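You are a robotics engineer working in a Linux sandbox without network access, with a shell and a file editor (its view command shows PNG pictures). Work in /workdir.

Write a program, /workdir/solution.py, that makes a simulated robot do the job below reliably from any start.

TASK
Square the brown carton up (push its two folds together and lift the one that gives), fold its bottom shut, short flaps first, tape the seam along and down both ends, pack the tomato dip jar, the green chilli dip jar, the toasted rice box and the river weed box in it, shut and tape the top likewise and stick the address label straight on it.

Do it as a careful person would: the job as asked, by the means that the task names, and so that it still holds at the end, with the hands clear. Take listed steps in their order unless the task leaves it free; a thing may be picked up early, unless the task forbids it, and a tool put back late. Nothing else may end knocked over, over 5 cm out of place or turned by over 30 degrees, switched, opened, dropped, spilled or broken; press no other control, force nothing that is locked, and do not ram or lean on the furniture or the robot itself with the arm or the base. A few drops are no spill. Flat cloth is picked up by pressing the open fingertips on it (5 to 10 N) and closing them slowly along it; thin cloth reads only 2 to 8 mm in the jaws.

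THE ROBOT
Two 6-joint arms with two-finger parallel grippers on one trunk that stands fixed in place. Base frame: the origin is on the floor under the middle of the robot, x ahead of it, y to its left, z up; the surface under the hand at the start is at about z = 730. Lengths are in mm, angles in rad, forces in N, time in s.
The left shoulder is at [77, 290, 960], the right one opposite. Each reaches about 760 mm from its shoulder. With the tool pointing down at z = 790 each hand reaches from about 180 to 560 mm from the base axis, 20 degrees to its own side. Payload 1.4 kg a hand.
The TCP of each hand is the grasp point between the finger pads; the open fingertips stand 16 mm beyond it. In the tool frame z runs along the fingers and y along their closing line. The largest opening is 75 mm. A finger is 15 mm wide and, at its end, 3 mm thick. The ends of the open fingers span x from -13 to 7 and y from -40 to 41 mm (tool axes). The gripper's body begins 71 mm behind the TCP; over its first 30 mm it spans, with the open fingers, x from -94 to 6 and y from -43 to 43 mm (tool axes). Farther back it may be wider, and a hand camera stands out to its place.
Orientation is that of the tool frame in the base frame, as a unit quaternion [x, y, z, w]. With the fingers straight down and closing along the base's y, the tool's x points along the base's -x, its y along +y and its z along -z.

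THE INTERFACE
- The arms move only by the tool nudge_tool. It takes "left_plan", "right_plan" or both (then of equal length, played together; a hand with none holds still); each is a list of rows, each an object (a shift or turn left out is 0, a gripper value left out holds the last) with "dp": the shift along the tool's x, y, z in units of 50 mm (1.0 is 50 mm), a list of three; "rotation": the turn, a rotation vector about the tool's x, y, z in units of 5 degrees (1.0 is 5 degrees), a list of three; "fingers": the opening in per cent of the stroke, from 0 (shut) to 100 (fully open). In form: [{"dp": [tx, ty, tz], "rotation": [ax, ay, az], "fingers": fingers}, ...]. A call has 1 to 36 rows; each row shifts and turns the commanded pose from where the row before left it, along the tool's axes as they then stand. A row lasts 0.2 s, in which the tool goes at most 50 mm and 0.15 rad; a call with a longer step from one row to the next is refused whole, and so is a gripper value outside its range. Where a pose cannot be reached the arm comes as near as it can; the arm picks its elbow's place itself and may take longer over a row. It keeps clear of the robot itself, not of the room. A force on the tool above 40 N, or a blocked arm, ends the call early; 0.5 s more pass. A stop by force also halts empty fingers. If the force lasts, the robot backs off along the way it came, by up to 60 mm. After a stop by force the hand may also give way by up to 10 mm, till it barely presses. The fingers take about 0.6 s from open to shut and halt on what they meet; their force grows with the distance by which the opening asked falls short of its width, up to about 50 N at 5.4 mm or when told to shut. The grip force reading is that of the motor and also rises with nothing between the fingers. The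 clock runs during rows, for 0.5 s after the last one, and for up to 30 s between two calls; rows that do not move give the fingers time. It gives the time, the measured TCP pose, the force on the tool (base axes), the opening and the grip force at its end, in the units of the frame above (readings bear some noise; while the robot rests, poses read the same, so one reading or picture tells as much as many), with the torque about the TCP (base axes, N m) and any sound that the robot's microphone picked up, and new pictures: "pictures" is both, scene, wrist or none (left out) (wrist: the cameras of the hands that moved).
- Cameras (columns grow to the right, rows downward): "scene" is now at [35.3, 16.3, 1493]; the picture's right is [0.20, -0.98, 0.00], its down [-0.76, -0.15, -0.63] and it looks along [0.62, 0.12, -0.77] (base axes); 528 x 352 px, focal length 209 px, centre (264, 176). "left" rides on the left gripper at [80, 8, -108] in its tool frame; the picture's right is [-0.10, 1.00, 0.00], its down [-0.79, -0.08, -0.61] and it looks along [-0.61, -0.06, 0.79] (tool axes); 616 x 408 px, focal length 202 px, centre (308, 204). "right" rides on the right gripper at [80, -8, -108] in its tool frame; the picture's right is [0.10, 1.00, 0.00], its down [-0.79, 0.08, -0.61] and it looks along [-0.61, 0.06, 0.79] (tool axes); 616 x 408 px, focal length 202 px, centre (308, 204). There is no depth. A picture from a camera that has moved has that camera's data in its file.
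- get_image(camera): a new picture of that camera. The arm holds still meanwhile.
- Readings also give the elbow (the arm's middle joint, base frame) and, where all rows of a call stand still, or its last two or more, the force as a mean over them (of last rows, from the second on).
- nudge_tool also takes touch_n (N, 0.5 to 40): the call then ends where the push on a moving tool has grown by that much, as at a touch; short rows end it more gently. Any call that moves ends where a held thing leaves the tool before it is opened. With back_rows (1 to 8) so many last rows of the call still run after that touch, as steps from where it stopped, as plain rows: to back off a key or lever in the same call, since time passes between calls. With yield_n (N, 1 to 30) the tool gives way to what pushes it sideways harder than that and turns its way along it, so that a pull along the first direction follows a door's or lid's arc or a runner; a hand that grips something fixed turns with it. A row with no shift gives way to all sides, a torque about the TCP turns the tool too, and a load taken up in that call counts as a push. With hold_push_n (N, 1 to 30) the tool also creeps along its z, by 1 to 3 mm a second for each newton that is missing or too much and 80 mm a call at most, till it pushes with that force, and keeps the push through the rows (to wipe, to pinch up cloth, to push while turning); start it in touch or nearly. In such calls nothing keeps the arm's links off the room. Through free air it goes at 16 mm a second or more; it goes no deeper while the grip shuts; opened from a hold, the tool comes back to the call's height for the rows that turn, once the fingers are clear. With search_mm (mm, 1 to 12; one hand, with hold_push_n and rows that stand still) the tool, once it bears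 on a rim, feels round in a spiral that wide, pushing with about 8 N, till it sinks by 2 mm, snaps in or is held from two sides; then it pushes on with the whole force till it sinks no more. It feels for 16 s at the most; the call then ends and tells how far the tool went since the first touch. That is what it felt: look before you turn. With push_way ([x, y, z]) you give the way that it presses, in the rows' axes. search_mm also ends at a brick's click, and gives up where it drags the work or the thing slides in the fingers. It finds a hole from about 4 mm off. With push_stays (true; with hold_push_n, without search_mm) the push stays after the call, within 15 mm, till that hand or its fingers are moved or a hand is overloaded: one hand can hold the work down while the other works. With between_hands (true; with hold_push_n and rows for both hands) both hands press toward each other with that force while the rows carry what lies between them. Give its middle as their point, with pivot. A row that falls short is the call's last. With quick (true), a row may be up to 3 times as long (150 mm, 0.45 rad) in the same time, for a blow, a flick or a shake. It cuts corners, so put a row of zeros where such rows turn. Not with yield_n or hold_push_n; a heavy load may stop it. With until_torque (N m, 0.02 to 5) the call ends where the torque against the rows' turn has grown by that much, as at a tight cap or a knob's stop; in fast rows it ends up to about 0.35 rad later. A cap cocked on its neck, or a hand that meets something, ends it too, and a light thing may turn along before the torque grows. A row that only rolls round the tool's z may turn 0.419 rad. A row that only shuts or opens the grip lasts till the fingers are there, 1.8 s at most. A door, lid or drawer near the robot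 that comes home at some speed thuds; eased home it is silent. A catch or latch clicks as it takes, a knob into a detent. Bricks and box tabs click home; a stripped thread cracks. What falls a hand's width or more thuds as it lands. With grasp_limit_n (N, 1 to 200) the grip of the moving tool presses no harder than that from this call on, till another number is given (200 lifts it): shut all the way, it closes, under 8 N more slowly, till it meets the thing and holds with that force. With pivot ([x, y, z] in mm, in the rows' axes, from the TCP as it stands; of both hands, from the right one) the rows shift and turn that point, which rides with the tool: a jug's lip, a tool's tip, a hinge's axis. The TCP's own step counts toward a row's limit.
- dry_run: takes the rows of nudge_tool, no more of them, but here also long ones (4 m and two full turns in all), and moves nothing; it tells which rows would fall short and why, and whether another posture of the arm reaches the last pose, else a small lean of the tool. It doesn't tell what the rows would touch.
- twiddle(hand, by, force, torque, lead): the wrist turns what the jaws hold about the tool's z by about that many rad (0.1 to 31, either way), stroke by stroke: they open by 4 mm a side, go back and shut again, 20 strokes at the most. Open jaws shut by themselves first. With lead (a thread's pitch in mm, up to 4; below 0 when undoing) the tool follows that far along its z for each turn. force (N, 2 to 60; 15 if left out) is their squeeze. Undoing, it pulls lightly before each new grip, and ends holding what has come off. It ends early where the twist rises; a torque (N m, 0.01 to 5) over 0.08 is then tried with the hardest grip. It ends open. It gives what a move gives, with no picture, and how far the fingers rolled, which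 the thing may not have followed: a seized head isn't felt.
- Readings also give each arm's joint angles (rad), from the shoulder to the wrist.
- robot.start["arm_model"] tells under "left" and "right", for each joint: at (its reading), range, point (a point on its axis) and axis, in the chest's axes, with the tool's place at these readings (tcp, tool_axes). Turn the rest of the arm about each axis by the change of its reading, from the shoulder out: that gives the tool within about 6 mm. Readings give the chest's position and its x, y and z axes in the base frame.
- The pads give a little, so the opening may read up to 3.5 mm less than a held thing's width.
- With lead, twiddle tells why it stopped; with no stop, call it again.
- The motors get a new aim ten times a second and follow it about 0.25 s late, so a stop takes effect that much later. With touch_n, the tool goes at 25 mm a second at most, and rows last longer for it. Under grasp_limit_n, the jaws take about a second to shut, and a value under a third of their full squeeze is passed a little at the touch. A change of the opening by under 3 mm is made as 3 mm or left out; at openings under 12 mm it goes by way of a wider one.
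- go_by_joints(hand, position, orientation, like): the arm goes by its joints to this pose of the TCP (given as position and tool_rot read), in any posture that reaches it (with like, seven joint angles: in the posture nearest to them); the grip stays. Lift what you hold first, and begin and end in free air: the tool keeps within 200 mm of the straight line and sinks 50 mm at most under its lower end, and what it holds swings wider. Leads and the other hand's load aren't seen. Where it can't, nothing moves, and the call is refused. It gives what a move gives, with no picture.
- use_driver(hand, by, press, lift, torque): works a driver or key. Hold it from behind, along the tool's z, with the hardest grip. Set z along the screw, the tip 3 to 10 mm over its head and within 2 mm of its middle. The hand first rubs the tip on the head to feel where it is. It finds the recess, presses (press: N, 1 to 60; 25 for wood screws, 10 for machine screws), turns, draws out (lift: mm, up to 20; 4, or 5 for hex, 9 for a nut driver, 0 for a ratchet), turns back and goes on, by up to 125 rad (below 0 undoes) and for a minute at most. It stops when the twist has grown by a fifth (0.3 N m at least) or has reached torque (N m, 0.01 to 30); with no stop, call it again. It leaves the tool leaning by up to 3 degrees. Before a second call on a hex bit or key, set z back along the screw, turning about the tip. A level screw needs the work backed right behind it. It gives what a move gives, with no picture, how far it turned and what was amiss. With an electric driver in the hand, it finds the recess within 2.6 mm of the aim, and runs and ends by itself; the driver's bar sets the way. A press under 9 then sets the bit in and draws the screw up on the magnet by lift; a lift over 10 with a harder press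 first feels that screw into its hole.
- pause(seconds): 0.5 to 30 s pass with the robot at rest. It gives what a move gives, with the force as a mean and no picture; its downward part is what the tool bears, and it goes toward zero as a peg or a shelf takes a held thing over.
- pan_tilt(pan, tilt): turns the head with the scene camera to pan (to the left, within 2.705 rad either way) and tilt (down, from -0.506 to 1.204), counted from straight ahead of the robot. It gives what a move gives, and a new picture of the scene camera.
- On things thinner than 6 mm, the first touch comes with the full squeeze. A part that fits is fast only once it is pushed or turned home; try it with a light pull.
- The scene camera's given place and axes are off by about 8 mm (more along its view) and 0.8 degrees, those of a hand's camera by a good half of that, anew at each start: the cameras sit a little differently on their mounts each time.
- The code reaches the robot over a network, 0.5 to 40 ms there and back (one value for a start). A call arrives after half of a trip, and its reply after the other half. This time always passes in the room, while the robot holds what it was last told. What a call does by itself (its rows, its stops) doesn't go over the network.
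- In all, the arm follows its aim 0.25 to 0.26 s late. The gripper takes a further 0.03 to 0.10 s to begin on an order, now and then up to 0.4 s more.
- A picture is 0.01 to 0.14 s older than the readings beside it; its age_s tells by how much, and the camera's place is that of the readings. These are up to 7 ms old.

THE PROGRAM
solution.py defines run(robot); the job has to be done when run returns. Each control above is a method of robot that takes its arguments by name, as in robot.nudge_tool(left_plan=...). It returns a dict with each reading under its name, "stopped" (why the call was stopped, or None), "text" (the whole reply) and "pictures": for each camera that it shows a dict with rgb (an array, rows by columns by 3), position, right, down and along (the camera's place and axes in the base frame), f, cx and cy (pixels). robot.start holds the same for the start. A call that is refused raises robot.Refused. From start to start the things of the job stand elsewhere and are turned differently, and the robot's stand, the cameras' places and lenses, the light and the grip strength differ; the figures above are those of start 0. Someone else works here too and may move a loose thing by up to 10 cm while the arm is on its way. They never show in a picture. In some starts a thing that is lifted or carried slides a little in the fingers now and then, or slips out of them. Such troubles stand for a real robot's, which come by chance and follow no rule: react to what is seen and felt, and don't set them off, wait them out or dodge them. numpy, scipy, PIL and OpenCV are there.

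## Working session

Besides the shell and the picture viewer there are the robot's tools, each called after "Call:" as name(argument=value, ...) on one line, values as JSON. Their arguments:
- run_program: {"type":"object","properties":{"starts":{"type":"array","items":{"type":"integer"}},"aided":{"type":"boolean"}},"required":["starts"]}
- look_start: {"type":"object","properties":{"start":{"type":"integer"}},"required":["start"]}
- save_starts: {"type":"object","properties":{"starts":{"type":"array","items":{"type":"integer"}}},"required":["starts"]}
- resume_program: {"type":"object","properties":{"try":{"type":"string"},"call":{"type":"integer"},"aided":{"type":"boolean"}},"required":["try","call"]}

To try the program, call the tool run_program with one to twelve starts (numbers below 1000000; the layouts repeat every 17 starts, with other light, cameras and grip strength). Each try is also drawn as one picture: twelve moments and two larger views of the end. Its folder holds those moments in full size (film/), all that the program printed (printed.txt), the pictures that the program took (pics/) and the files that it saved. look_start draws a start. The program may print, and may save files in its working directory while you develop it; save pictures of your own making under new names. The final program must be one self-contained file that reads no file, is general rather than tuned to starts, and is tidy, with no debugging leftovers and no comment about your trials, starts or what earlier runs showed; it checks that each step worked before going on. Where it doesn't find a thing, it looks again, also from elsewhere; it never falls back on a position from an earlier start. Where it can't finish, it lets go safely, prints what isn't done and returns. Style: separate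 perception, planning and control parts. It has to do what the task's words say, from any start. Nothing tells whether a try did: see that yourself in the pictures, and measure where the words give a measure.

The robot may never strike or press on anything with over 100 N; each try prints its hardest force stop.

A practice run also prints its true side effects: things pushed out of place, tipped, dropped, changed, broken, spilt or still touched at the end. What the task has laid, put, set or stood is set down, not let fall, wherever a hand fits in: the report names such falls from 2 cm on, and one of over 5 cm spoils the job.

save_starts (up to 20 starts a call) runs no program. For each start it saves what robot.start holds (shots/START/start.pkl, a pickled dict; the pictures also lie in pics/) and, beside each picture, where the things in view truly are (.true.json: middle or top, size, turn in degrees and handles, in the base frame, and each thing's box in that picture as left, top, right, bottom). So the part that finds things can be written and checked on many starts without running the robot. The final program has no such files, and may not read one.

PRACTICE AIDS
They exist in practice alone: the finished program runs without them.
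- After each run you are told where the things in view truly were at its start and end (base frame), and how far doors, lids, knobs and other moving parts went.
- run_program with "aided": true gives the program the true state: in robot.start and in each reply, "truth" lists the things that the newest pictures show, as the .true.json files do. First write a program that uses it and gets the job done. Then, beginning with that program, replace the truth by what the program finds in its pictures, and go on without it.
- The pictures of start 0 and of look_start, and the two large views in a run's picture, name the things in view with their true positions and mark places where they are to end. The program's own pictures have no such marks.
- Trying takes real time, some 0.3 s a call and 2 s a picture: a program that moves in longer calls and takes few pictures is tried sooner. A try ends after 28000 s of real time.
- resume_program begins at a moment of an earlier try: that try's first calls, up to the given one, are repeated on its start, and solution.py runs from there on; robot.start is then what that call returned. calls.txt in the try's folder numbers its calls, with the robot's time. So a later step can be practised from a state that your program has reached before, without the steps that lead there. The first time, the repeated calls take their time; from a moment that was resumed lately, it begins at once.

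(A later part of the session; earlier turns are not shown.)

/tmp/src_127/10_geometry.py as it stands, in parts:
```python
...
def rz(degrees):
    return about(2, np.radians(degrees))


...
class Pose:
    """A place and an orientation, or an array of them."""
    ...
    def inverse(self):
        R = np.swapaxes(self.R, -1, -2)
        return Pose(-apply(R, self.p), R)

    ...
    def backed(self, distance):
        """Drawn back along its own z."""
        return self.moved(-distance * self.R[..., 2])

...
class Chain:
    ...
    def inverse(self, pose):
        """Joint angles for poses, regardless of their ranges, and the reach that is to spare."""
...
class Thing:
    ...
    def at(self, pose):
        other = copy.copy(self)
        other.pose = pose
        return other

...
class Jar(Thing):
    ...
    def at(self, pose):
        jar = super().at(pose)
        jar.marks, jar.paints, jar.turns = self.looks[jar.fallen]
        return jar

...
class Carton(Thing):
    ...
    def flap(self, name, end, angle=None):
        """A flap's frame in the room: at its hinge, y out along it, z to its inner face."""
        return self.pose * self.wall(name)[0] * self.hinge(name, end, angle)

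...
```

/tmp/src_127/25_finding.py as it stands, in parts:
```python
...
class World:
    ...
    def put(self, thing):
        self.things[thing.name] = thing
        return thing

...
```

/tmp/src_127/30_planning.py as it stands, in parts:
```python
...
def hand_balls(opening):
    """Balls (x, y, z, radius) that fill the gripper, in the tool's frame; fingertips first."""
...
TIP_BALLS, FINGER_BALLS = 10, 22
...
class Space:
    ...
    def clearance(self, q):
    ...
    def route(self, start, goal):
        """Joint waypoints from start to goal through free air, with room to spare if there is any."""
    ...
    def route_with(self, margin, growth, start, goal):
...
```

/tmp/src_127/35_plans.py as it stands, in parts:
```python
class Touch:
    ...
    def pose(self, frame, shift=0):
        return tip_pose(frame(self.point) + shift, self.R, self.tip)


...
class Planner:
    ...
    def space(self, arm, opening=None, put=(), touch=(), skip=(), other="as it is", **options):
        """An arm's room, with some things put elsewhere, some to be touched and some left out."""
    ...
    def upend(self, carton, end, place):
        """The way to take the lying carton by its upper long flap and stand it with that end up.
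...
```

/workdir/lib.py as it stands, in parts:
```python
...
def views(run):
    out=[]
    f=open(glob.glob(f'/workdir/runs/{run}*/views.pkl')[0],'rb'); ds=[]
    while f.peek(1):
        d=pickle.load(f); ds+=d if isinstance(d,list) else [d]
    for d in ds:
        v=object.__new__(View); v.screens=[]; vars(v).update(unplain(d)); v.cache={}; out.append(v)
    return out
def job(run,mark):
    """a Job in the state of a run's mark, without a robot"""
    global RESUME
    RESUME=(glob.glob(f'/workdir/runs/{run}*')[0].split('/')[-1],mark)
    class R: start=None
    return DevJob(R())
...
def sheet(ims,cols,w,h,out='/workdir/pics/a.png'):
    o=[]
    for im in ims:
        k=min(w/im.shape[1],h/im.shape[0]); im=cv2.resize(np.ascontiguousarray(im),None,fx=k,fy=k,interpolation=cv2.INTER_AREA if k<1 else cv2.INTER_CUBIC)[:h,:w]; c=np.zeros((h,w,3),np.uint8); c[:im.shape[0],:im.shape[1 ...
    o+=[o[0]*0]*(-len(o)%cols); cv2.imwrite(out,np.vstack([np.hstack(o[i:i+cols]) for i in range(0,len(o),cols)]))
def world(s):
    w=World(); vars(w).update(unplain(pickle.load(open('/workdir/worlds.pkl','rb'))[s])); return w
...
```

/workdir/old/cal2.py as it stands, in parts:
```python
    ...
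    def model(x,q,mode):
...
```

Call:
run_program(starts=[1000,1001,1004,1007,1008], aided=true)

```text
start 1000: the program ran to its end; ended at 749 s after 559 calls; force stops 0; side effects: none; picture: runs/128_start1000/film.png
truly, at the start (base frame, mm): tomato dip jar middle [422.0, 52.0, 763.0], turned 105.0 degrees; brown carton inside top [573.0, -69.0, 808.0], turned -177.0 degrees; green chilli dip jar middle [386.0, 187.0, 763.0], turned -35.0 degrees; toasted rice box middle [510.0, 74.0, 750.0], turned -90.0 degrees; river weed box middle [500.0, 178.0, 747.0], turned 92.0 degrees; address label middle [660.0, 124.0, 805.0], turned -90.0 degrees; copper die middle [466.0, 280.0, 742.0], turned -90.0 degrees; brown carton back bottom flap middle [421.0, -33.0, 741.0], turned to 0.0 degrees (shut 90.0, open 0.0); brass die middle [466.0, 360.0, 742.0], turned -90.0 degrees; brown carton right bottom flap middle [391.0, -39.0, 734.0], turned to -0.0 degrees (shut 90.0, open 0.0); brown carton right wall middle [396.0, -121.0, 734.0], turned to 2.0 degrees (shut 90.0, open 0.0); hand wheel middle [561.0, 280.0, 737.0], turned -90.0 degrees; brown carton back wall middle [426.0, -120.0, 741.0], turned to 178.0 degrees (shut 90.0, open 0.0); brown carton right top flap middle [401.0, -204.0, 734.0], turned to -0.0 degrees (shut 90.0, open 0.0); brown carton back top flap middle [431.0, -206.0, 741.0], turned to 0.0 degrees (shut 90.0, open 0.0); wing nut middle [561.0, 365.0, 740.0], turned -90.0 degrees
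truly, at the end (base frame, mm): brown carton middle [426.0, -185.0, 854.0], turned -50.0 degrees; tomato dip jar middle [411.0, 108.0, 763.0], turned 105.0 degrees; brown carton inside top [485.0, -136.0, 896.0], turned -50.0 degrees; green chilli dip jar middle [386.0, 187.0, 763.0], turned -35.0 degrees; toasted rice box middle [486.0, 91.0, 750.0], turned -60.0 degrees; river weed box middle [500.0, 178.0, 747.0], turned 92.0 degrees; address label middle [660.0, 124.0, 805.0], turned -90.0 degrees; black die middle [466.0, 440.0, 742.0], turned -90.0 degrees; brass die middle [466.0, 360.0, 742.0], turned -90.0 degrees; copper die middle [466.0, 280.0, 742.0], turned -90.0 degrees; wing nut middle [561.0, 440.0, 740.0], turned -90.0 degrees; wing nut middle [561.0, 365.0, 740.0], turned -90.0 degrees; noodle press base middle [518.0, 630.0, 818.0], turned -90.0 degrees; hand wheel middle [561.0, 280.0, 737.0], turned -90.0 degrees
truly, parts that move: brown carton back bottom flap turns from 90 (shut) to 0 (open) degrees: 0 at the start, -22.8 to 90.3 on the way, 90.2 at the end; brown carton right bottom flap turns from 90 (shut) to 0 (open) degrees: -0 at the start, -0.1 to 144.9 on the way, 89.9 at the end; brown carton right wall turns from 90 (shut) to 0 (open) degrees: 2 at the start, 2 to 135 on the way, 89.8 at the end; brown carton back wall turns from 90 (shut) to 0 (open) degrees: 178 at the start, 45 to 178 on the way, 90.2 at the end; brown carton right top flap turns from 90 (shut) to 0 (open) degrees: -0 at the start, -0.1 to -0 on the way, 0 at the end; brown carton back top flap turns from 90 (shut) to 0 (open) degrees: 0 at the start, -0.4 to 3.9 on the way, -0.4 at the end; brown carton front top flap turns from 90 (shut) to 0 (open) degrees: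 0 at the start, -2.1 to 1.9 on the way, 1.3 at the end; brown carton left top flap turns from 90 (shut) to 0 (open) degrees: 0 at the start, -1.3 to 0.4 on the way, -1.1 at the end
Trouble with the step 'fold its bottom': a move ended early: stopped in row 13 (left hand): the arm was blocked (hand on something outside); the commanded pose is now the measured one
[559] undone []
calls 559

start 1001: the program ran to its end; ended at 809 s after 612 calls; force stops 0; side effects: carton back bottom is still touched; ct gun is still touched; picture: runs/128_start1001/film.png
truly, at the start (base frame, mm): brown carton middle [477.0, -26.0, 732.0], turned -79.0 degrees; tomato dip jar middle [382.0, 130.0, 763.0], turned 93.0 degrees; brown carton inside top [436.0, -34.0, 808.0], turned -79.0 degrees; green chilli dip jar middle [363.0, 212.0, 763.0], turned -86.0 degrees; toasted rice box middle [481.0, 161.0, 750.0], turned -149.0 degrees; river weed box middle [275.0, 273.0, 747.0], turned -158.0 degrees; address label middle [641.0, 170.0, 805.0], turned -91.0 degrees; brown carton left bottom flap middle [390.0, -12.0, 738.0], turned to 0.0 degrees (shut 90.0, open 0.0); brown carton front bottom flap middle [392.0, -42.0, 732.0], turned to 0.0 degrees (shut 90.0, open 0.0); copper die middle [416.0, 330.0, 742.0], turned -90.0 degrees; brown carton left wall middle [471.0, 4.0, 738.0], turned to 2.0 degrees (shut 90.0, open 0.0); brown carton back bottom flap middle [420.0, -189.0, 741.0], turned to 0.0 degrees (shut 90.0, open 0.0); brass die middle [416.0, 410.0, 742.0], turned -90.0 degrees; brown carton back wall middle [505.0, -173.0, 741.0], turned to 178.0 degrees (shut 90.0, open 0.0); hand wheel middle [511.0, 330.0, 737.0], turned -90.0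 degrees; brown carton left top flap middle [552.0, 19.0, 738.0], turned to 0.0 degrees (shut 90.0, open 0.0)
truly, at the end (base frame, mm): brown carton middle [429.0, -188.0, 854.0], turned -49.0 degrees; tomato dip jar middle [307.0, 160.0, 763.0], turned 93.0 degrees; brown carton inside top [487.0, -138.0, 896.0], turned -49.0 degrees; green chilli dip jar middle [363.0, 212.0, 763.0], turned -86.0 degrees; toasted rice box middle [471.0, 216.0, 750.0], turned -118.0 degrees; river weed box middle [275.0, 273.0, 747.0], turned -158.0 degrees; address label middle [641.0, 170.0, 805.0], turned -91.0 degrees; brown carton left bottom flap middle [442.0, -86.0, 898.0], turned to 90.0 degrees (shut 90.0, open 0.0); brown carton back bottom flap middle [516.0, -113.0, 902.0], turned to 90.3 degrees (shut 90.0, open 0.0); brown carton left wall middle [417.0, -57.0, 854.0], turned to 89.7 degrees (shut 90.0, open 0.0); red tape gun middle [347.0, 27.0, 988.0], turned -52.0 degrees; brown carton back wall middle [545.0, -88.0, 854.0], turned to 90.3 degrees (shut 90.0, open 0.0); brown carton front bottom flap middle [458.0, -163.0, 902.0], turned to 90.3 degrees (shut 90.0, open 0.0); brown carton left top flap middle [416.0, -57.0, 771.0], turned to -1.0 degrees (shut 90.0, open 0.0); brown carton front top flap middle [430.0, -187.0, 768.0], turned to 3.0 degrees (shut 90.0, open 0.0); carton leaflet middle [776.0, -135.0, 863.0], turned -91.0 degrees
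truly, parts that move: brown carton left bottom flap turns from 90 (shut) to 0 (open) degrees: 0 at the start, 0 to 102.8 on the way, 90 at the end; brown carton front bottom flap turns from 90 (shut) to 0 (open) degrees: 0 at the start, -4.6 to 90.3 on the way, 90.3 at the end; brown carton left wall turns from 90 (shut) to 0 (open) degrees: 2 at the start, 2 to 135 on the way, 89.7 at the end; brown carton back bottom flap turns from 90 (shut) to 0 (open) degrees: 0 at the start, -28.2 to 90.3 on the way, 90.3 at the end; brown carton back wall turns from 90 (shut) to 0 (open) degrees: 178 at the start, 45 to 178 on the way, 90.3 at the end; brown carton left top flap turns from 90 (shut) to 0 (open) degrees: 0 at the start, -1.5 to 0 on the way, -1 at the end; brown carton back top flap turns from 90 (shut) to 0 (open) degrees: 0 at the start, -0.3 to 2.6 on the way, -0.2 at the end; brown carton front top flap turns from 90 (shut) to 0 (open) degrees: 0 at the start, -2.2 to 10.5 on the way, 3 at the end
Trouble with the step 'tape its bottom': the tape on the bottom has a gap
[612] !! tape1 Trouble('the roller left its way') tape:3428 lead_gun:3475 roll:3500
calls 612

start 1004: the program ran to its end; ended at 759 s after 554 calls; force stops 0; side effects: none; picture: runs/128_start1004/film.png
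truly, at the start (base frame, mm): brown carton middle [456.0, -158.0, 732.0], turned -71.0 degrees; tomato dip jar middle [393.0, 34.0, 763.0], turned -55.0 degrees; brown carton inside top [416.0, -172.0, 808.0], turned -71.0 degrees; green chilli dip jar middle [379.0, 140.0, 763.0], turned -137.0 degrees; toasted rice box middle [542.0, 31.0, 750.0], turned -97.0 degrees; river weed box middle [504.0, 117.0, 747.0], turned -79.0 degrees; address label middle [646.0, 74.0, 805.0], turned -97.0 degrees; brown carton left bottom flap middle [368.0, -156.0, 738.0], turned to 0.0 degrees (shut 90.0, open 0.0); brown carton front bottom flap middle [375.0, -186.0, 732.0], turned to 0.0 degrees (shut 90.0, open 0.0); copper die middle [466.0, 230.0, 742.0], turned -90.0 degrees; brown carton left wall middle [446.0, -129.0, 738.0], turned to 2.0 degrees (shut 90.0, open 0.0); brown carton back bottom flap middle [424.0, -328.0, 741.0], turned to 0.0 degrees (shut 90.0, open 0.0); brass die middle [466.0, 310.0, 742.0], turned -90.0 degrees; brown carton left top flap middle [524.0, -102.0, 738.0], turned to 0.0 degrees (shut 90.0, open 0.0); brown carton back wall middle [505.0, -299.0, 741.0], turned to 178.0 degrees (shut 90.0, open 0.0); hand wheel middle [561.0, 230.0, 737.0], turned -90.0 degrees
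truly, at the end (base frame, mm): brown carton middle [433.0, -185.0, 854.0], turned -46.0 degrees; tomato dip jar middle [361.0, 70.0, 763.0], turned -54.0 degrees; brown carton inside top [488.0, -132.0, 896.0], turned -46.0 degrees; green chilli dip jar middle [379.0, 140.0, 763.0], turned -137.0 degrees; toasted rice box middle [366.0, -335.0, 750.0], turned -66.0 degrees; river weed box middle [504.0, 117.0, 747.0], turned -79.0 degrees; address label middle [646.0, 74.0, 805.0], turned -97.0 degrees; black die middle [466.0, 390.0, 742.0], turned -90.0 degrees; brass die middle [466.0, 310.0, 742.0], turned -90.0 degrees; copper die middle [466.0, 230.0, 742.0], turned -90.0 degrees; noodle press base middle [518.0, 580.0, 818.0], turned -90.0 degrees; wing nut middle [561.0, 390.0, 740.0], turned -90.0 degrees; wing nut middle [561.0, 315.0, 740.0], turned -90.0 degrees
truly, parts that move: brown carton left bottom flap turns from 90 (shut) to 0 (open) degrees: 0 at the start, 0 to 100.7 on the way, 89.9 at the end; brown carton front bottom flap turns from 90 (shut) to 0 (open) degrees: 0 at the start, -2.1 to 90.3 on the way, 90.2 at the end; brown carton left wall turns from 90 (shut) to 0 (open) degrees: 2 at the start, 2 to 135 on the way, 89.9 at the end; brown carton back bottom flap turns from 90 (shut) to 0 (open) degrees: 0 at the start, -25.5 to 90.3 on the way, 90.1 at the end; brown carton left top flap turns from 90 (shut) to 0 (open) degrees: 0 at the start, 0 to 0 on the way, 0 at the end; brown carton back wall turns from 90 (shut) to 0 (open) degrees: 178 at the start, 45 to 178 on the way, 90.1 at the end; brown carton front top flap turns from 90 (shut) to 0 (open) degrees: 0 at the start, -1.7 to 1.9 on the way, 0.8 at the end; brown carton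 back top flap turns from 90 (shut) to 0 (open) degrees: 0 at the start, -0.9 to 2.3 on the way, -0.9 at the end
[554] undone []
calls 554

start 1007: the program ran to its end; ended at 851 s after 615 calls; force stops 0; side effects: none; picture: runs/128_start1007/film.png
truly, at the start (base frame, mm): tomato dip jar middle [374.0, 17.0, 763.0], turned -14.0 degrees; brown carton inside top [462.0, -131.0, 808.0], turned -82.0 degrees; green chilli dip jar middle [457.0, 36.0, 763.0], turned -118.0 degrees; toasted rice box middle [697.0, -185.0, 750.0], turned 14.0 degrees; river weed box middle [583.0, 68.0, 747.0], turned -80.0 degrees; address label middle [690.0, 48.0, 805.0], turned -82.0 degrees; brown carton front bottom flap middle [418.0, -138.0, 732.0], turned to 0.0 degrees (shut 90.0, open 0.0); brown carton left bottom flap middle [418.0, -107.0, 738.0], turned to 0.0 degrees (shut 90.0, open 0.0); brown carton back bottom flap middle [440.0, -286.0, 741.0], turned to 0.0 degrees (shut 90.0, open 0.0); brown carton left wall middle [499.0, -95.0, 738.0], turned to 2.0 degrees (shut 90.0, open 0.0); brown carton back wall middle [525.0, -273.0, 741.0], turned to 178.0 degrees (shut 90.0, open 0.0); brown carton left top flap middle [581.0, -83.0, 738.0], turned to 0.0 degrees (shut 90.0, open 0.0); brown carton front top flap middle [589.0, -113.0, 732.0], turned to 0.0 degrees (shut 90.0, open 0.0); brown carton back top flap middle [611.0, -261.0, 741.0], turned to 0.0 degrees (shut 90.0, open 0.0); black die middle [516.0, 390.0, 742.0], turned -90.0 degrees; brass die middle [516.0, 310.0, 742.0], turned -90.0 degrees
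truly, at the end (base frame, mm): brown carton middle [439.0, -186.0, 854.0], turned -48.0 degrees; tomato dip jar middle [404.0, -319.0, 763.0], turned -15.0 degrees; brown carton inside top [496.0, -134.0, 896.0], turned -48.0 degrees; green chilli dip jar middle [405.0, -246.0, 763.0], turned -57.0 degrees; toasted rice box middle [416.0, 116.0, 750.0], turned 75.0 degrees; river weed box middle [585.0, 114.0, 747.0], turned -109.0 degrees; address label middle [690.0, 48.0, 805.0], turned -82.0 degrees; black die middle [516.0, 390.0, 742.0], turned -90.0 degrees; brass die middle [516.0, 310.0, 742.0], turned -90.0 degrees; copper die middle [516.0, 230.0, 742.0], turned -90.0 degrees; noodle press base middle [568.0, 580.0, 818.0], turned -90.0 degrees
truly, parts that move: brown carton front bottom flap turns from 90 (shut) to 0 (open) degrees: 0 at the start, -2.9 to 90.3 on the way, 90.2 at the end; brown carton left bottom flap turns from 90 (shut) to 0 (open) degrees: 0 at the start, 0 to 105.2 on the way, 89.9 at the end; brown carton back bottom flap turns from 90 (shut) to 0 (open) degrees: 0 at the start, -25.4 to 90.3 on the way, 90.2 at the end; brown carton left wall turns from 90 (shut) to 0 (open) degrees: 2 at the start, 2 to 135 on the way, 90 at the end; brown carton back wall turns from 90 (shut) to 0 (open) degrees: 178 at the start, 45 to 178 on the way, 90 at the end; brown carton left top flap turns from 90 (shut) to 0 (open) degrees: 0 at the start, 0 to 0 on the way, 0 at the end; brown carton front top flap turns from 90 (shut) to 0 (open) degrees: 0 at the start, -2.2 to 1.8 on the way, 1.2 at the end; brown carton back top flap turns from 90 (shut) to 0 (open) degrees: 0 at the start, 0 to 3 on the way, 0 at the end
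[615] undone []
calls 615

start 1008: the program ran to its end; ended at 693 s after 492 calls; force stops 0; side effects: none; picture: runs/128_start1008/film.png
truly, at the start (base frame, mm): brown carton middle [442.0, -131.0, 732.0], turned -83.0 degrees; tomato dip jar middle [474.0, 133.0, 763.0], turned -75.0 degrees; brown carton inside top [400.0, -136.0, 808.0], turned -83.0 degrees; green chilli dip jar middle [381.0, 132.0, 763.0], turned -157.0 degrees; toasted rice box middle [627.0, 25.0, 750.0], turned 73.0 degrees; river weed box middle [582.0, 121.0, 747.0], turned -123.0 degrees; address label middle [736.0, 132.0, 805.0], turned -97.0 degrees; brown carton left bottom flap middle [356.0, -112.0, 738.0], turned to 0.0 degrees (shut 90.0, open 0.0); brown carton front bottom flap middle [356.0, -142.0, 732.0], turned to 0.0 degrees (shut 90.0, open 0.0); brown carton left wall middle [438.0, -101.0, 738.0], turned to 2.0 degrees (shut 90.0, open 0.0); brown carton back bottom flap middle [376.0, -291.0, 741.0], turned to 0.0 degrees (shut 90.0, open 0.0); brown carton back wall middle [461.0, -280.0, 741.0], turned to 178.0 degrees (shut 90.0, open 0.0); black die middle [516.0, 440.0, 742.0], turned -90.0 degrees; brown carton left top flap middle [520.0, -91.0, 738.0], turned to 0.0 degrees (shut 90.0, open 0.0); brown carton front top flap middle [528.0, -120.0, 732.0], turned to 0.0 degrees (shut 90.0, open 0.0); brass die middle [516.0, 360.0, 742.0], turned -90.0 degrees
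truly, at the end (base frame, mm): brown carton middle [439.0, -179.0, 854.0], turned -52.0 degrees; tomato dip jar middle [447.0, 167.0, 763.0], turned -76.0 degrees; brown carton inside top [499.0, -131.0, 896.0], turned -52.0 degrees; green chilli dip jar middle [381.0, 132.0, 763.0], turned -157.0 degrees; toasted rice box middle [656.0, 46.0, 750.0], turned 73.0 degrees; river weed box middle [582.0, 121.0, 747.0], turned -123.0 degrees; address label middle [736.0, 132.0, 805.0], turned -97.0 degrees; black die middle [516.0, 440.0, 742.0], turned -90.0 degrees; brass die middle [516.0, 360.0, 742.0], turned -90.0 degrees; copper die middle [516.0, 280.0, 742.0], turned -90.0 degrees
truly, parts that move: brown carton left bottom flap turns from 90 (shut) to 0 (open) degrees: 0 at the start, 0 to 103.4 on the way, 89.9 at the end; brown carton front bottom flap turns from 90 (shut) to 0 (open) degrees: 0 at the start, -2.1 to 90.3 on the way, 90.2 at the end; brown carton left wall turns from 90 (shut) to 0 (open) degrees: 2 at the start, 2 to 135 on the way, 89.9 at the end; brown carton back bottom flap turns from 90 (shut) to 0 (open) degrees: 0 at the start, -27.1 to 90.3 on the way, 90.2 at the end; brown carton back wall turns from 90 (shut) to 0 (open) degrees: 178 at the start, 45 to 178 on the way, 90.1 at the end; brown carton left top flap turns from 90 (shut) to 0 (open) degrees: 0 at the start, 0 to 0 on the way, 0 at the end; brown carton front top flap turns from 90 (shut) to 0 (open) degrees: 0 at the start, -2.4 to 2 on the way, 1.3 at the end; brown carton back top flap turns from 90 (shut) to 0 (open) degrees: 0 at the start, 0 to 1.8 on the way, 0 at the end
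Trouble with the step 'stand it bottom up': the right hand cannot reach a place
[492] undone []
calls 492
```

```bash
cd /workdir; grep -nE 'plan (stroke|steadying|shutting)|heard|!!|share|other arm' runs/128_start1001/log.txt | tail -42 | cut -c1-170; echo; grep -E -B8 '!! up1' runs/128_start1008/log.txt | cut -c1-240; echo; grep -E -A12 '== square' runs/128_start1000/log.txt | cut -c1-240
```

```text
311:[370] plan stroke 0.0s Stroke(Hold(right <[-62. -16.  27.] x[94. -0. 34.] z[ 34.  -0. -94.]> 55) 74.0)
348:[406] plan shutting 0.0s Touch([70.  0.  0.] z[ 34. -41. -85.] x[-54.  65. -53.])
366:[425] plan steadying 0.4s Touch([ 50. -50.   0.] z[-12. -88. -45.] x[-99.  13.   1.])
385:[444]    >> heard: rip
387:[445]    >> heard: rip
397:[454]    >> heard: rip
401:[457]    >> heard: rip
403:[458]    >> heard: rip, rip
410:[465]    >> heard: rip
412:[466]    >> heard: rip, rip
414:[467]    >> heard: rip
416:[468]    >> heard: rip
432:[484]    >> heard: rip
439:[490]    >> heard: snap
458:[509] plan taped_share 0.1s 1.0
460:[511] plan taped_share 0.1s 1.0
463:[514] plan taped_share 0.1s 0.5
465:[515] !! tape1 Trouble('the tape on the bottom has a gap') tape:3430 check_tape:3447
472:[523] plan stroke 0.0s Stroke(Hold(right <[-62. -16.  27.] x[94. -0. 34.] z[ 34.  -0. -94.]> 55) 74.0)
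486:[536] plan shutting 0.0s Touch([70.  0.  0.] z[ 35. -40. -85.] x[-55.  64. -53.])
502:[552] plan steadying 0.3s Touch([ 50. -50.   0.] z[-12. -88. -45.] x[-99.  13.   1.])
521:[571]    >> heard: rip
523:[572]    >> heard: rip
533:[581]    >> heard: rip
537:[584]    >> heard: rip
539:[585]    >> heard: rip, rip
546:[592]    >> heard: rip
548:[593]    >> heard: rip, rip
550:[594]    >> heard: rip
552:[595]    >> heard: rip
568:[610]    >> heard: rip
571:[612]    >> heard: rip
573:[612] !! tape1 Trouble('the roller left its way') tape:3428 lead_gun:3475 roll:3500

[190]      R [320. -35. 907.] lag[-0.  1.  0.] w69.8
[191]      R [358. -63. 877.] lag[-0. -0.  2.] w69.8
[192]      R [368. -63. 911.] lag[ 0. -1.  7.] w29.9
[193]      R [374. -61. 922.] lag[-6. -3. -4.] w2.9
[194]      R [ 523.  -11. 1001.] lag[-14. -17. -40.] w2.5
[195]      R [539.  25. 987.] lag[-17. -23. -46.] w2.5
[196]      R [521.   1. 981.] lag[0. 1. 3.] w2.5
[197]      R [523.   3. 985.] lag[-2. -1. -1.] w29.5
[197] !! up1 Trouble('the right hand cannot reach a place') set_up:3118 upend:3142 stand:3179 release:2850 move:2688 move:2428 <genexpr>:2428 rows_needed:2458 joints_along:2452

[217] == square
[218] plan upend 0.4s back Hold(left <[ 0. 53.  0.] x[-34. -94.   0.] z[ 94. -34.   0.]> 70) -35.0 <[ 485. -130.  854.] x[ 64. -77.   0.] z[77. 64.  0.]>
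[218] plan upend 0.4s back Hold(left <[ 0. 53.  0.] x[-34. -94.   0.] z[ 94. -34.   0.]> 70) -35.0 <[ 485. -130.  854.] x[ 64. -77.   0.] z[77. 64.  0.]>
[219]      L [350. -14. 893.] lag[ 3. -2. -0.] w70.0
[221] find ['left'] carton [449. -89. 810.] yaw -110 Y[ 94. -33.   0.] sh 90 Rb=7 Rt=7 Lt=5 | moved [ 2. -4.  1.] | TRUE carton [450. -92. 809.] yaw -109 Y[ 95. -32.  -0.] sh 90 
[222]      L [354. -15. 891.] lag[ 2. -2.  2.] w70.0
[223]      L [356. -17. 892.] lag[-0.  0.  1.] w70.0
[224]      L [354. -71. 885.] lag[-1. -0. -2.] w70.0
[225]      L [360. -76. 917.] lag[2. 2. 5.] w46.6
[226]      L [368. -80. 934.] lag[ -6.   6. -12.] w2.7
[227]      L [ 535. -112. 1015.] lag[-10.  -2. -44.] w2.7
[228]      L [557. -95. 967.] lag[ -3.   3. -18.] w2.7
[229]      L [555. -96. 967.] lag[-1.  3. -2.] w2.7
```

```bash
cd /workdir && sed -n '417,440p' runs/128_start1001/log.txt | cut -c1-215; echo ...;  sed -n '564,573p' runs/128_start1001/log.txt | cut -c1-215; cat > /tmp/s.py <<'E'
from lib import *
V=[v for v in views('128_start1001') if 505<=v.n<=515]
print([(v.n,v.name) for v in V])
ims=[v.rgb[...,::-1] for v in V if v.name!='scene'][-2:]
sheet(ims,2,560,370)
E
timeout 100 python - < /tmp/s.py; ls runs/127_start1007/pics | grep png | awk -F_ '$1>560 && $1<720' | tr '\n' ' '
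```

```text
[468]      R [ 344.   67. 1056.] lag[ 2.  2. -0.] p[-0.  0. -8.] F[ 0. -2.  3.] w21.8
[469]      R [ 344.   67. 1056.] lag[ 2.  3. -0.] p[-0.  0. -5.] F[ 0. -0. -1.] w21.8
[470]      R [ 343.   68. 1056.] lag[ 2.  2. -1.] p[-0.  0. -2.] F[-1.  0. -3.] w21.8
[471]      R [ 346.   67. 1060.] lag[-1.  3. -5.] w21.8
[472]      R [ 312.  104. 1038.] lag[ 2.  2. -4.] w21.8
[473]      R [304. 118. 985.] lag[ 1. -0. -7.] w21.8
[474]      L [474. -57. 935.] lag[ 4. -2. -4.] w0.0
[476]      L [480. -60. 931.] lag[-2.  1.  0.] w0.0
[477]      L [479. -59. 931.] lag[-1. -0.  1.] w0.0
[478]      L [477. -57. 904.] lag[ 1. -2.  2.] p[-0. -0. -2.] F[-3.  0.  2.] w0.0
[479]      L [477. -57. 904.] lag[ 2. -2.  2.] p[ 0.  0. -2.] F[-2.  1.  2.] w0.0 R [306. 116. 984.] lag[ 1. -1. -6.] w21.8
[480]      L [477. -58. 904.] lag[ 2. -1.  2.] p[-1.  0. -3.] F[ 1. -0.  3.] w0.0 R [307. 114. 983.] lag[ 1.  1. -5.] p[ 1. -1. -0.] F[ 0.  1. -4.] w21.8
[481]      L [476. -57. 906.] lag[ 3. -2.  0.] p[-2.  1. -4.] F[ 4. -1.  5.] w0.0 R [307. 115. 982.] lag[-0. -0. -4.] p[ 2. -1. -0.] F[-1.  1. -4.] w21.8
[482]      L [472. -58. 906.] lag[ 7. -1.  1.] p[-2.  1. -6.] F[-2. -1.  5.] w0.0 R [308. 116. 982.] lag[-1. -1. -4.] p[ 3. -2. -0.] F[-2.  2. -4.] w21.8
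[483]      L [472. -59. 906.] lag[ 7. -0.  0.] p[-3.  2. -7.] F[ 2. -2.  8.] w0.0 R [308. 117. 982.] lag[-1. -2. -4.] p[ 5. -2. -0.] F[-2.  2. -6.] w21.8
[484]    >> heard: rip
[484]      L [470. -58. 906.] lag[ 9. -1.  0.] p[-4.  2. -8.] F[ 4. -1.  7.] w0.0 R [309. 118. 981.] lag[-2. -3. -3.] p[ 6. -3. -1.] F[-3.  3. -4.] w21.8
[485]      L [469. -59. 908.] lag[ 9. -0. -1.] p[ -5.   2. -10.] F[ 3. -2. 10.] w0.0 J0.11@4 R [310. 119. 982.] lag[-2. -4. -4.] p[ 7. -3. -1.] F[-4.  4. -4.] w21.8
[486]      L [469. -59. 908.] lag[ 9. -0. -2.] p[ -5.   2. -10.] F[ 3. -2. 10.] w0.0 J0.11@4 R [314. 116. 968.] lag[-2. -6. -2.] p[ 7. -3. -1.] F[-3.  4. -3.] w21.8
[487]      L [469. -59. 908.] lag[ 9. -0. -2.] p[ -5.   2. -10.] F[ 3. -2. 10.] w0.0 J0.11@4 R [319. 110. 958.] lag[-3. -6. -4.] p[ 7. -3. -1.] F[-4.  2. -4.] w21.8
[488]      L [467. -57. 907.] lag[11. -2. -1.] p[-4.  2. -8.] F[ 2. -1.  6.] w0.0 R [334.  90. 985.] lag[-1. -5. -5.] p[ 5. -3. -1.] F[-3.  4. -4.] w21.8
[489]      L [467. -57. 907.] lag[12. -2.  0.] p[-3.  1. -6.] F[1. 0. 6.] w0.0 R [ 350.   66. 1008.] lag[-1. -1. -1.] p[ 4. -2. -2.] F[-1.  2. -5.] w21.8
[490]    >> heard: snap
[490]      L [467. -57. 907.] lag[12. -2.  0.] p[-3.  1. -6.] F[-0. -1.  5.] w0.0 R [ 371.   42. 1033.] lag[-1. -1. -5.] p[ 4. -2. -2.] F[-0.  3. -5.] w21.8
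...
[606]      L [480. -62. 905.] lag[-2. -1.  3.] p[-1.  0. -3.] F[-2. -1.  2.] w0.0 R [307. 106. 986.] lag[-2. -1. -8.] p[ 1. -1. -0.] F[-1.  1. -3.] w21.8
[607]      L [478. -63. 905.] lag[-0.  0.  2.] p[-2.  1. -4.] F[ 0. -1.  2.] w0.0 R [307. 106. 985.] lag[-2. -1. -7.] p[ 2. -1. -0.] F[-1.  2. -4.] w21.8
[608]      L [477. -65. 905.] lag[1. 2. 2.] p[-3.  1. -6.] F[1. 0. 6.] w0.0 R [308. 108. 985.] lag[-3. -2. -7.] p[ 3. -2. -0.] F[-2.  2. -4.] w21.8
[609]      L [474. -64. 906.] lag[3. 1. 1.] p[-3.  2. -7.] F[ 2. -0.  6.] w0.0 R [308. 108. 985.] lag[-3. -3. -7.] p[ 5. -2. -0.] F[-2.  4. -5.] w21.8
[610]    >> heard: rip
[610]      L [472. -64. 907.] lag[6. 1. 0.] p[-4.  2. -8.] F[ 1. -1.  8.] w0.0 R [309. 109. 986.] lag[-4. -3. -8.] p[ 6. -3. -1.] F[-2.  3. -3.] w21.8
[611]      L [468. -63. 908.] lag[10.  0. -1.] p[ -5.   2. -10.] F[1. 0. 9.] w0.0 J0.11@4 R [321.  94. 987.] lag[-16.  12.  -8.] p[ 7. -3. -1.] F[ 0.  0. -3.] w21.8
[612]    >> heard: rip
[612]      L [466. -62. 908.] lag[12. -1. -1.] p[ -5.   2. -10.] F[ 2. -1.  8.] w0.0 J0.11@4 R [325.  84. 982.] lag[-16.  17. -15.] p[ 7. -3. -2.] F[-0.  1.  2.] w21.8
[612] !! tape1 Trouble('the roller left its way') tape:3428 lead_gun:3475 roll:3500
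[(506, 'right'), (508, 'scene'), (509, 'scene'), (511, 'right'), (514, 'left')]
594_right.png 596_scene.png 597_scene.png 599_right.png 602_left.png 611_scene.png 612_scene.png 613_scene.png 616_right.png 617_left.png 618_scene.png 630_scene.png 635_right.png 649_left.png 650_scene.png 668_right.png 669_scene.png 
```

View /workdir/pics/a.png

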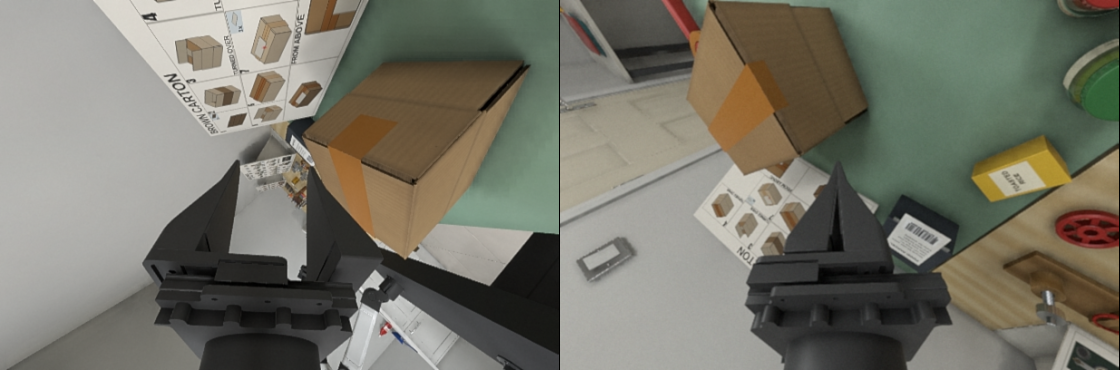

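```bash
cd /workdir
export OMP_NUM_THREADS=1 OPENBLAS_NUM_THREADS=1; cat > /tmp/s.py <<'E'
from lib import *
j=job('128_start1000','square'); P=j.plan; c0=j.carton; rng=np.random.default_rng(1)
import time
def tryroute(space,a,b):
    out=[]
    for m,g in((22,.3),(18,.1),(6,.1)):
        t=time.time()
        try: w=space.route_with(m,g,a,b); out.append((m,len(w),round(time.time()-t,1))); break
        except Trouble: out.append((m,None,round(time.time()-t,1)))
    return out
for k in range(14):
    d=rng.uniform(-1,1,3)*(20,25,7)
    c=P.world.put(c0.at(Pose(c0.pose.p+(d[0]-8,d[1],0),rz(d[2]+3)@c0.pose.R)))
    ch=P.upend(c,'bottom',j.place)
    if not ch: print(d.round(),None); continue
    wall,hold,bend,goal=ch; arm=hold.arm
    hov=Pose((c.flap(wall,'bottom')*hold.pose).p,(c.flap(wall,'bottom',bend)*hold.pose).R).backed(55)
    q=arm.model.inverse(hov)[0]; sp=P.space(arm,70); sp.held=np.vstack([hand_balls(p*70)[:FINGER_BALLS] for p in (0,.5)])
    print(d.round(),arm.name,hold.pose.p,hold.pose.R[:,2].round(1),bend,'clear',round(float(P.space(arm,70).clearance(q)),1),round(float(sp.clearance(q)),1),tryroute(sp,arm.q_goal,q),flush=True)
E
timeout 280 python - < /tmp/s.py 2>&1 | grep -v '^\[[0-9]*\] plan'; cat > /tmp/s2.py <<'E'
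import cv2,glob,numpy as np
ims=[]
for s in (1002,1008):
    fs=sorted(glob.glob(f'/workdir/runs/127_start{s}/pics/*.png')); fs=[f for f in fs if 62<=int(f.split('/')[-1][:3])<=115][:6]
    for f in fs:
        im=cv2.imread(f)
        if 'scene' in f: im=im[110:270,130:370]
        im=cv2.resize(im,(210,140)); cv2.putText(im,f.split('/')[-1][:-4],(3,14),0,.5,(0,255,255),1); ims.append(im)
ims+=[ims[0]*0]*(-len(ims)%6)
cv2.imwrite('/workdir/pics/a.png',np.vstack([np.hstack(ims[i:i+6]) for i in range(0,len(ims),6)]))
E
python /tmp/s2.py
```

```text
[ 0. 23. -5.] right [-45.  53.   0.] [-0.5 -0.9  0. ] -20.0 clear 21.9 11.5 [(22, 2, 0.2)]
[18. -9. -1.] left [ 0. 53.  0.] [ 0.9 -0.3  0. ] -35.0 clear 17.8 1.0 [(22, None, 5.2), (18, 3, 0.4)]
[13. -5.  1.] left [ 0. 53.  0.] [ 0.9 -0.3  0. ] -35.0 clear 17.8 1.0 [(22, None, 5.2), (18, 2, 1.6)]
[-19.  13.   1.] right [ 0. 53.  0.] [-0.3 -0.9  0. ] -35.0 clear 19.3 18.2 [(22, 2, 0.1)]
[-7. 14. -3.] right [-30.  53.   0.] [-0.5 -0.9  0. ] -35.0 clear 26.1 15.1 [(22, 2, 0.2)]
[ -2. -18.  -1.] left [ 0. 53.  0.] [ 0.9 -0.3  0. ] -35.0 clear 17.8 1.0 [(22, None, 5.0), (18, 2, 1.7)]
[-12. -12.   4.] right [-30.  53.   0.] [-0.3 -0.9  0. ] -35.0 clear 28.3 18.2 [(22, 2, 0.1)]
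[-9. -1.  7.] right [-30.  53.   0.] [-0.3 -0.9  0. ] -35.0 clear 28.3 18.2 [(22, 2, 0.1)]
[18. 11.  1.] right [-45.  53.   0.] [-0.5 -0.9  0. ] -35.0 clear 26.1 15.1 [(22, 2, 0.2)]
[ -9. -17.   7.] left [15. 53.  0.] [ 0.6 -0.8  0. ] -35.0 clear 22.0 11.2 [(22, 2, 0.1)]
[  1. -19.   2.] left [15. 53.  0.] [ 0.6 -0.8  0. ] -35.0 clear 23.5 11.2 [(22, 2, 0.1)]
[11.  6.  6.] right [-30.  53.   0.] [-0.3 -0.9  0. ] -35.0 clear 28.3 18.2 [(22, 2, 0.1)]
[-18.   1.  -1.] right [ 0. 53.  0.] [-0.3 -0.9  0. ] -35.0 clear 20.3 18.2 [(22, 2, 0.1)]
[-18.   7.   5.] right [-15.  53.   0.] [-0.3 -0.9  0. ] -35.0 clear 21.7 18.2 [(22, 2, 0.1)]
```

View /workdir/pics/a.png

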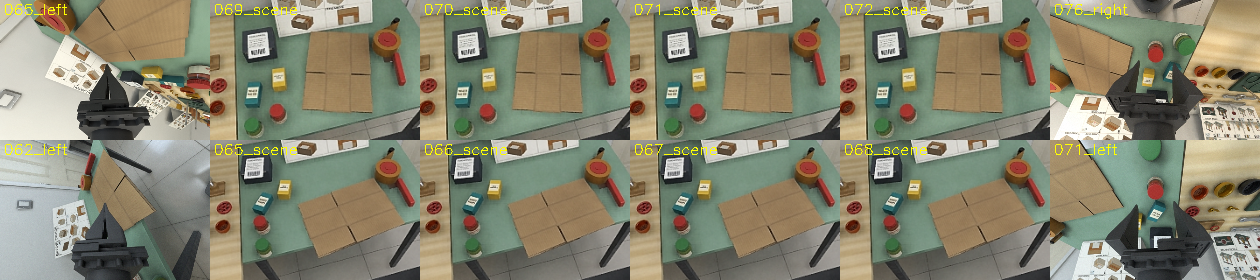

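```bash
cd /workdir; cat > /tmp/s2.py <<'E'
import cv2,glob,numpy as np
ims=[]
for s,a in ((1002,76),(1008,71)):
    fs=sorted(glob.glob(f'/workdir/runs/127_start{s}/pics/*.png'),key=lambda f:int(f.split('/')[-1].split('_')[0])); fs=[f for f in fs if a<=int(f.split('/')[-1].split('_')[0])][:5]
    for f in fs:
        im=cv2.imread(f)
        if 'scene' in f: im=im[110:270,130:370]
        im=cv2.resize(im,(252,168)); cv2.putText(im,f.split('/')[-1][:-4],(3,14),0,.5,(0,255,255),1); ims.append(im)
cv2.imwrite('/workdir/pics/a.png',np.vstack([np.hstack(ims[i:i+5]) for i in range(0,len(ims),5)]))
E
python /tmp/s2.py; sed -n '58,72p' runs/127_start1002/calls.txt | awk '{printf "%s:%s:%s ", $1,$2,substr($4,1,5)}'; grep -E 'find.*tomato' runs/128_start1008/log.txt | head -3 | cut -c1-160
```

```text
58:89.3:get_i 59:89.5:get_i 60:91.3:get_i 61:92.9:nudge 62:98.1:nudge 63:98.1:get_i 64:99.1:nudge 65:99.8:nudge 66:100.5:nudge 67:101.3:nudge 68:102.4:nudge 69:103.1:nudge 70:104.1:nudge 71:105.6:nudge 72:107.0:nudge [60] find ['left'] tomato [470. 133. 730.] yaw -1 | moved [-2. -1. -0.] | TRUE [([474.0, 133.0, 763.0], -75.0, 0)]
[74] find ['left'] tomato [442. 166. 730.] yaw -1 | moved [-0. -1. -0.] | TRUE [([447.0, 167.0, 763.0], -76.0, 0)]
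```

View /workdir/pics/a.png

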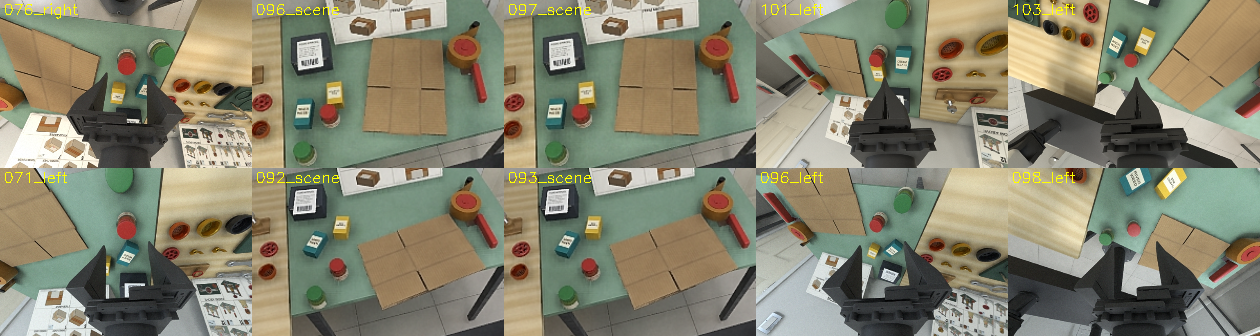

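```bash
cd /workdir; ls; wc -l src/*.py; cat x.py; cat /tmp/x_plain.py; cat sub.py
```

```text
__pycache__
chk.py
cnt.sh
crop.py
devh.py
fake.py
forces.py
fuzz.py
last.sh
lg.sh
lib.py
lp.sh
lr.sh
maps.py
mk.sh
mkall.sh
mkworlds.py
mont.py
old
pics
runs
shots
solution.py
src
start0
sub.py
summ.py
t.py
t2.py
t_flaps.py
things.pkl
view.py
views.pkl
worlds.pkl
wp.py
x.py
x_fold.py
   666 src/10_geometry.py
   359 src/20_perception.py
   148 src/25_finding.py
   237 src/30_planning.py
   512 src/35_plans.py
   100 src/36_closing.py
   164 src/37_taping.py
    56 src/38_packing.py
    33 src/39_label.py
   262 src/40_control.py
   139 src/45_eyes.py
   191 src/50_hands.py
   342 src/60_job.py
   150 src/62_closing.py
   141 src/63_taping.py
    55 src/64_packing.py
    71 src/65_label.py
    72 src/70_run.py
  3698 total
TRIES=2; STOP="tape1"
def main(j):
    among=j.eyes.find_among
    def logged(G,*a):
        r=among(G,*a)
        if not isinstance(G[0],Carton): say('AMONG',describe(r),r and r.pose.R[:,2].round(2),r and r.pose.R[2].round(2),'TRUE',[(v['centre'],v['yaw'],v['tilt']) for n,v in j.rig.seen.items() if n.endswith(G[0].name)])
        return r
    j.eyes.find_among=logged
    say('undone',j.do())
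def fake_patches():
    Eyes.find_among=lambda self,G,*a: self.world.put(G[0])
_trace(TapingPlanner,'toppling')
TRIES=8
def main(j):
    among=j.eyes.find_among
    def logged(G,*a):
        r=among(G,*a)
        if not isinstance(G[0],Carton): say('AMONG',describe(r),r and r.pose.R[:,2].round(2),r and r.pose.R[2].round(2),'TRUE',[(v['centre'],v['yaw'],v['tilt']) for n,v in j.rig.seen.items() if n.endswith(G[0].name)])
        return r
    j.eyes.find_among=logged
    say('undone',j.do())
def fake_patches():
    Eyes.find_among=lambda self,G,*a: self.world.put(G[0])
_trace(TapingPlanner,'toppling')
def sub(f,a,b,n=1):
    import glob
    f=glob.glob(f'/workdir/src/{f}*')[0] if f[0].isdigit() else f
    s=open(f).read(); assert s.count(a)>=1,(f,a); open(f,'w').write(s.replace(a,b) if n==0 else s.replace(a,b,n))
```

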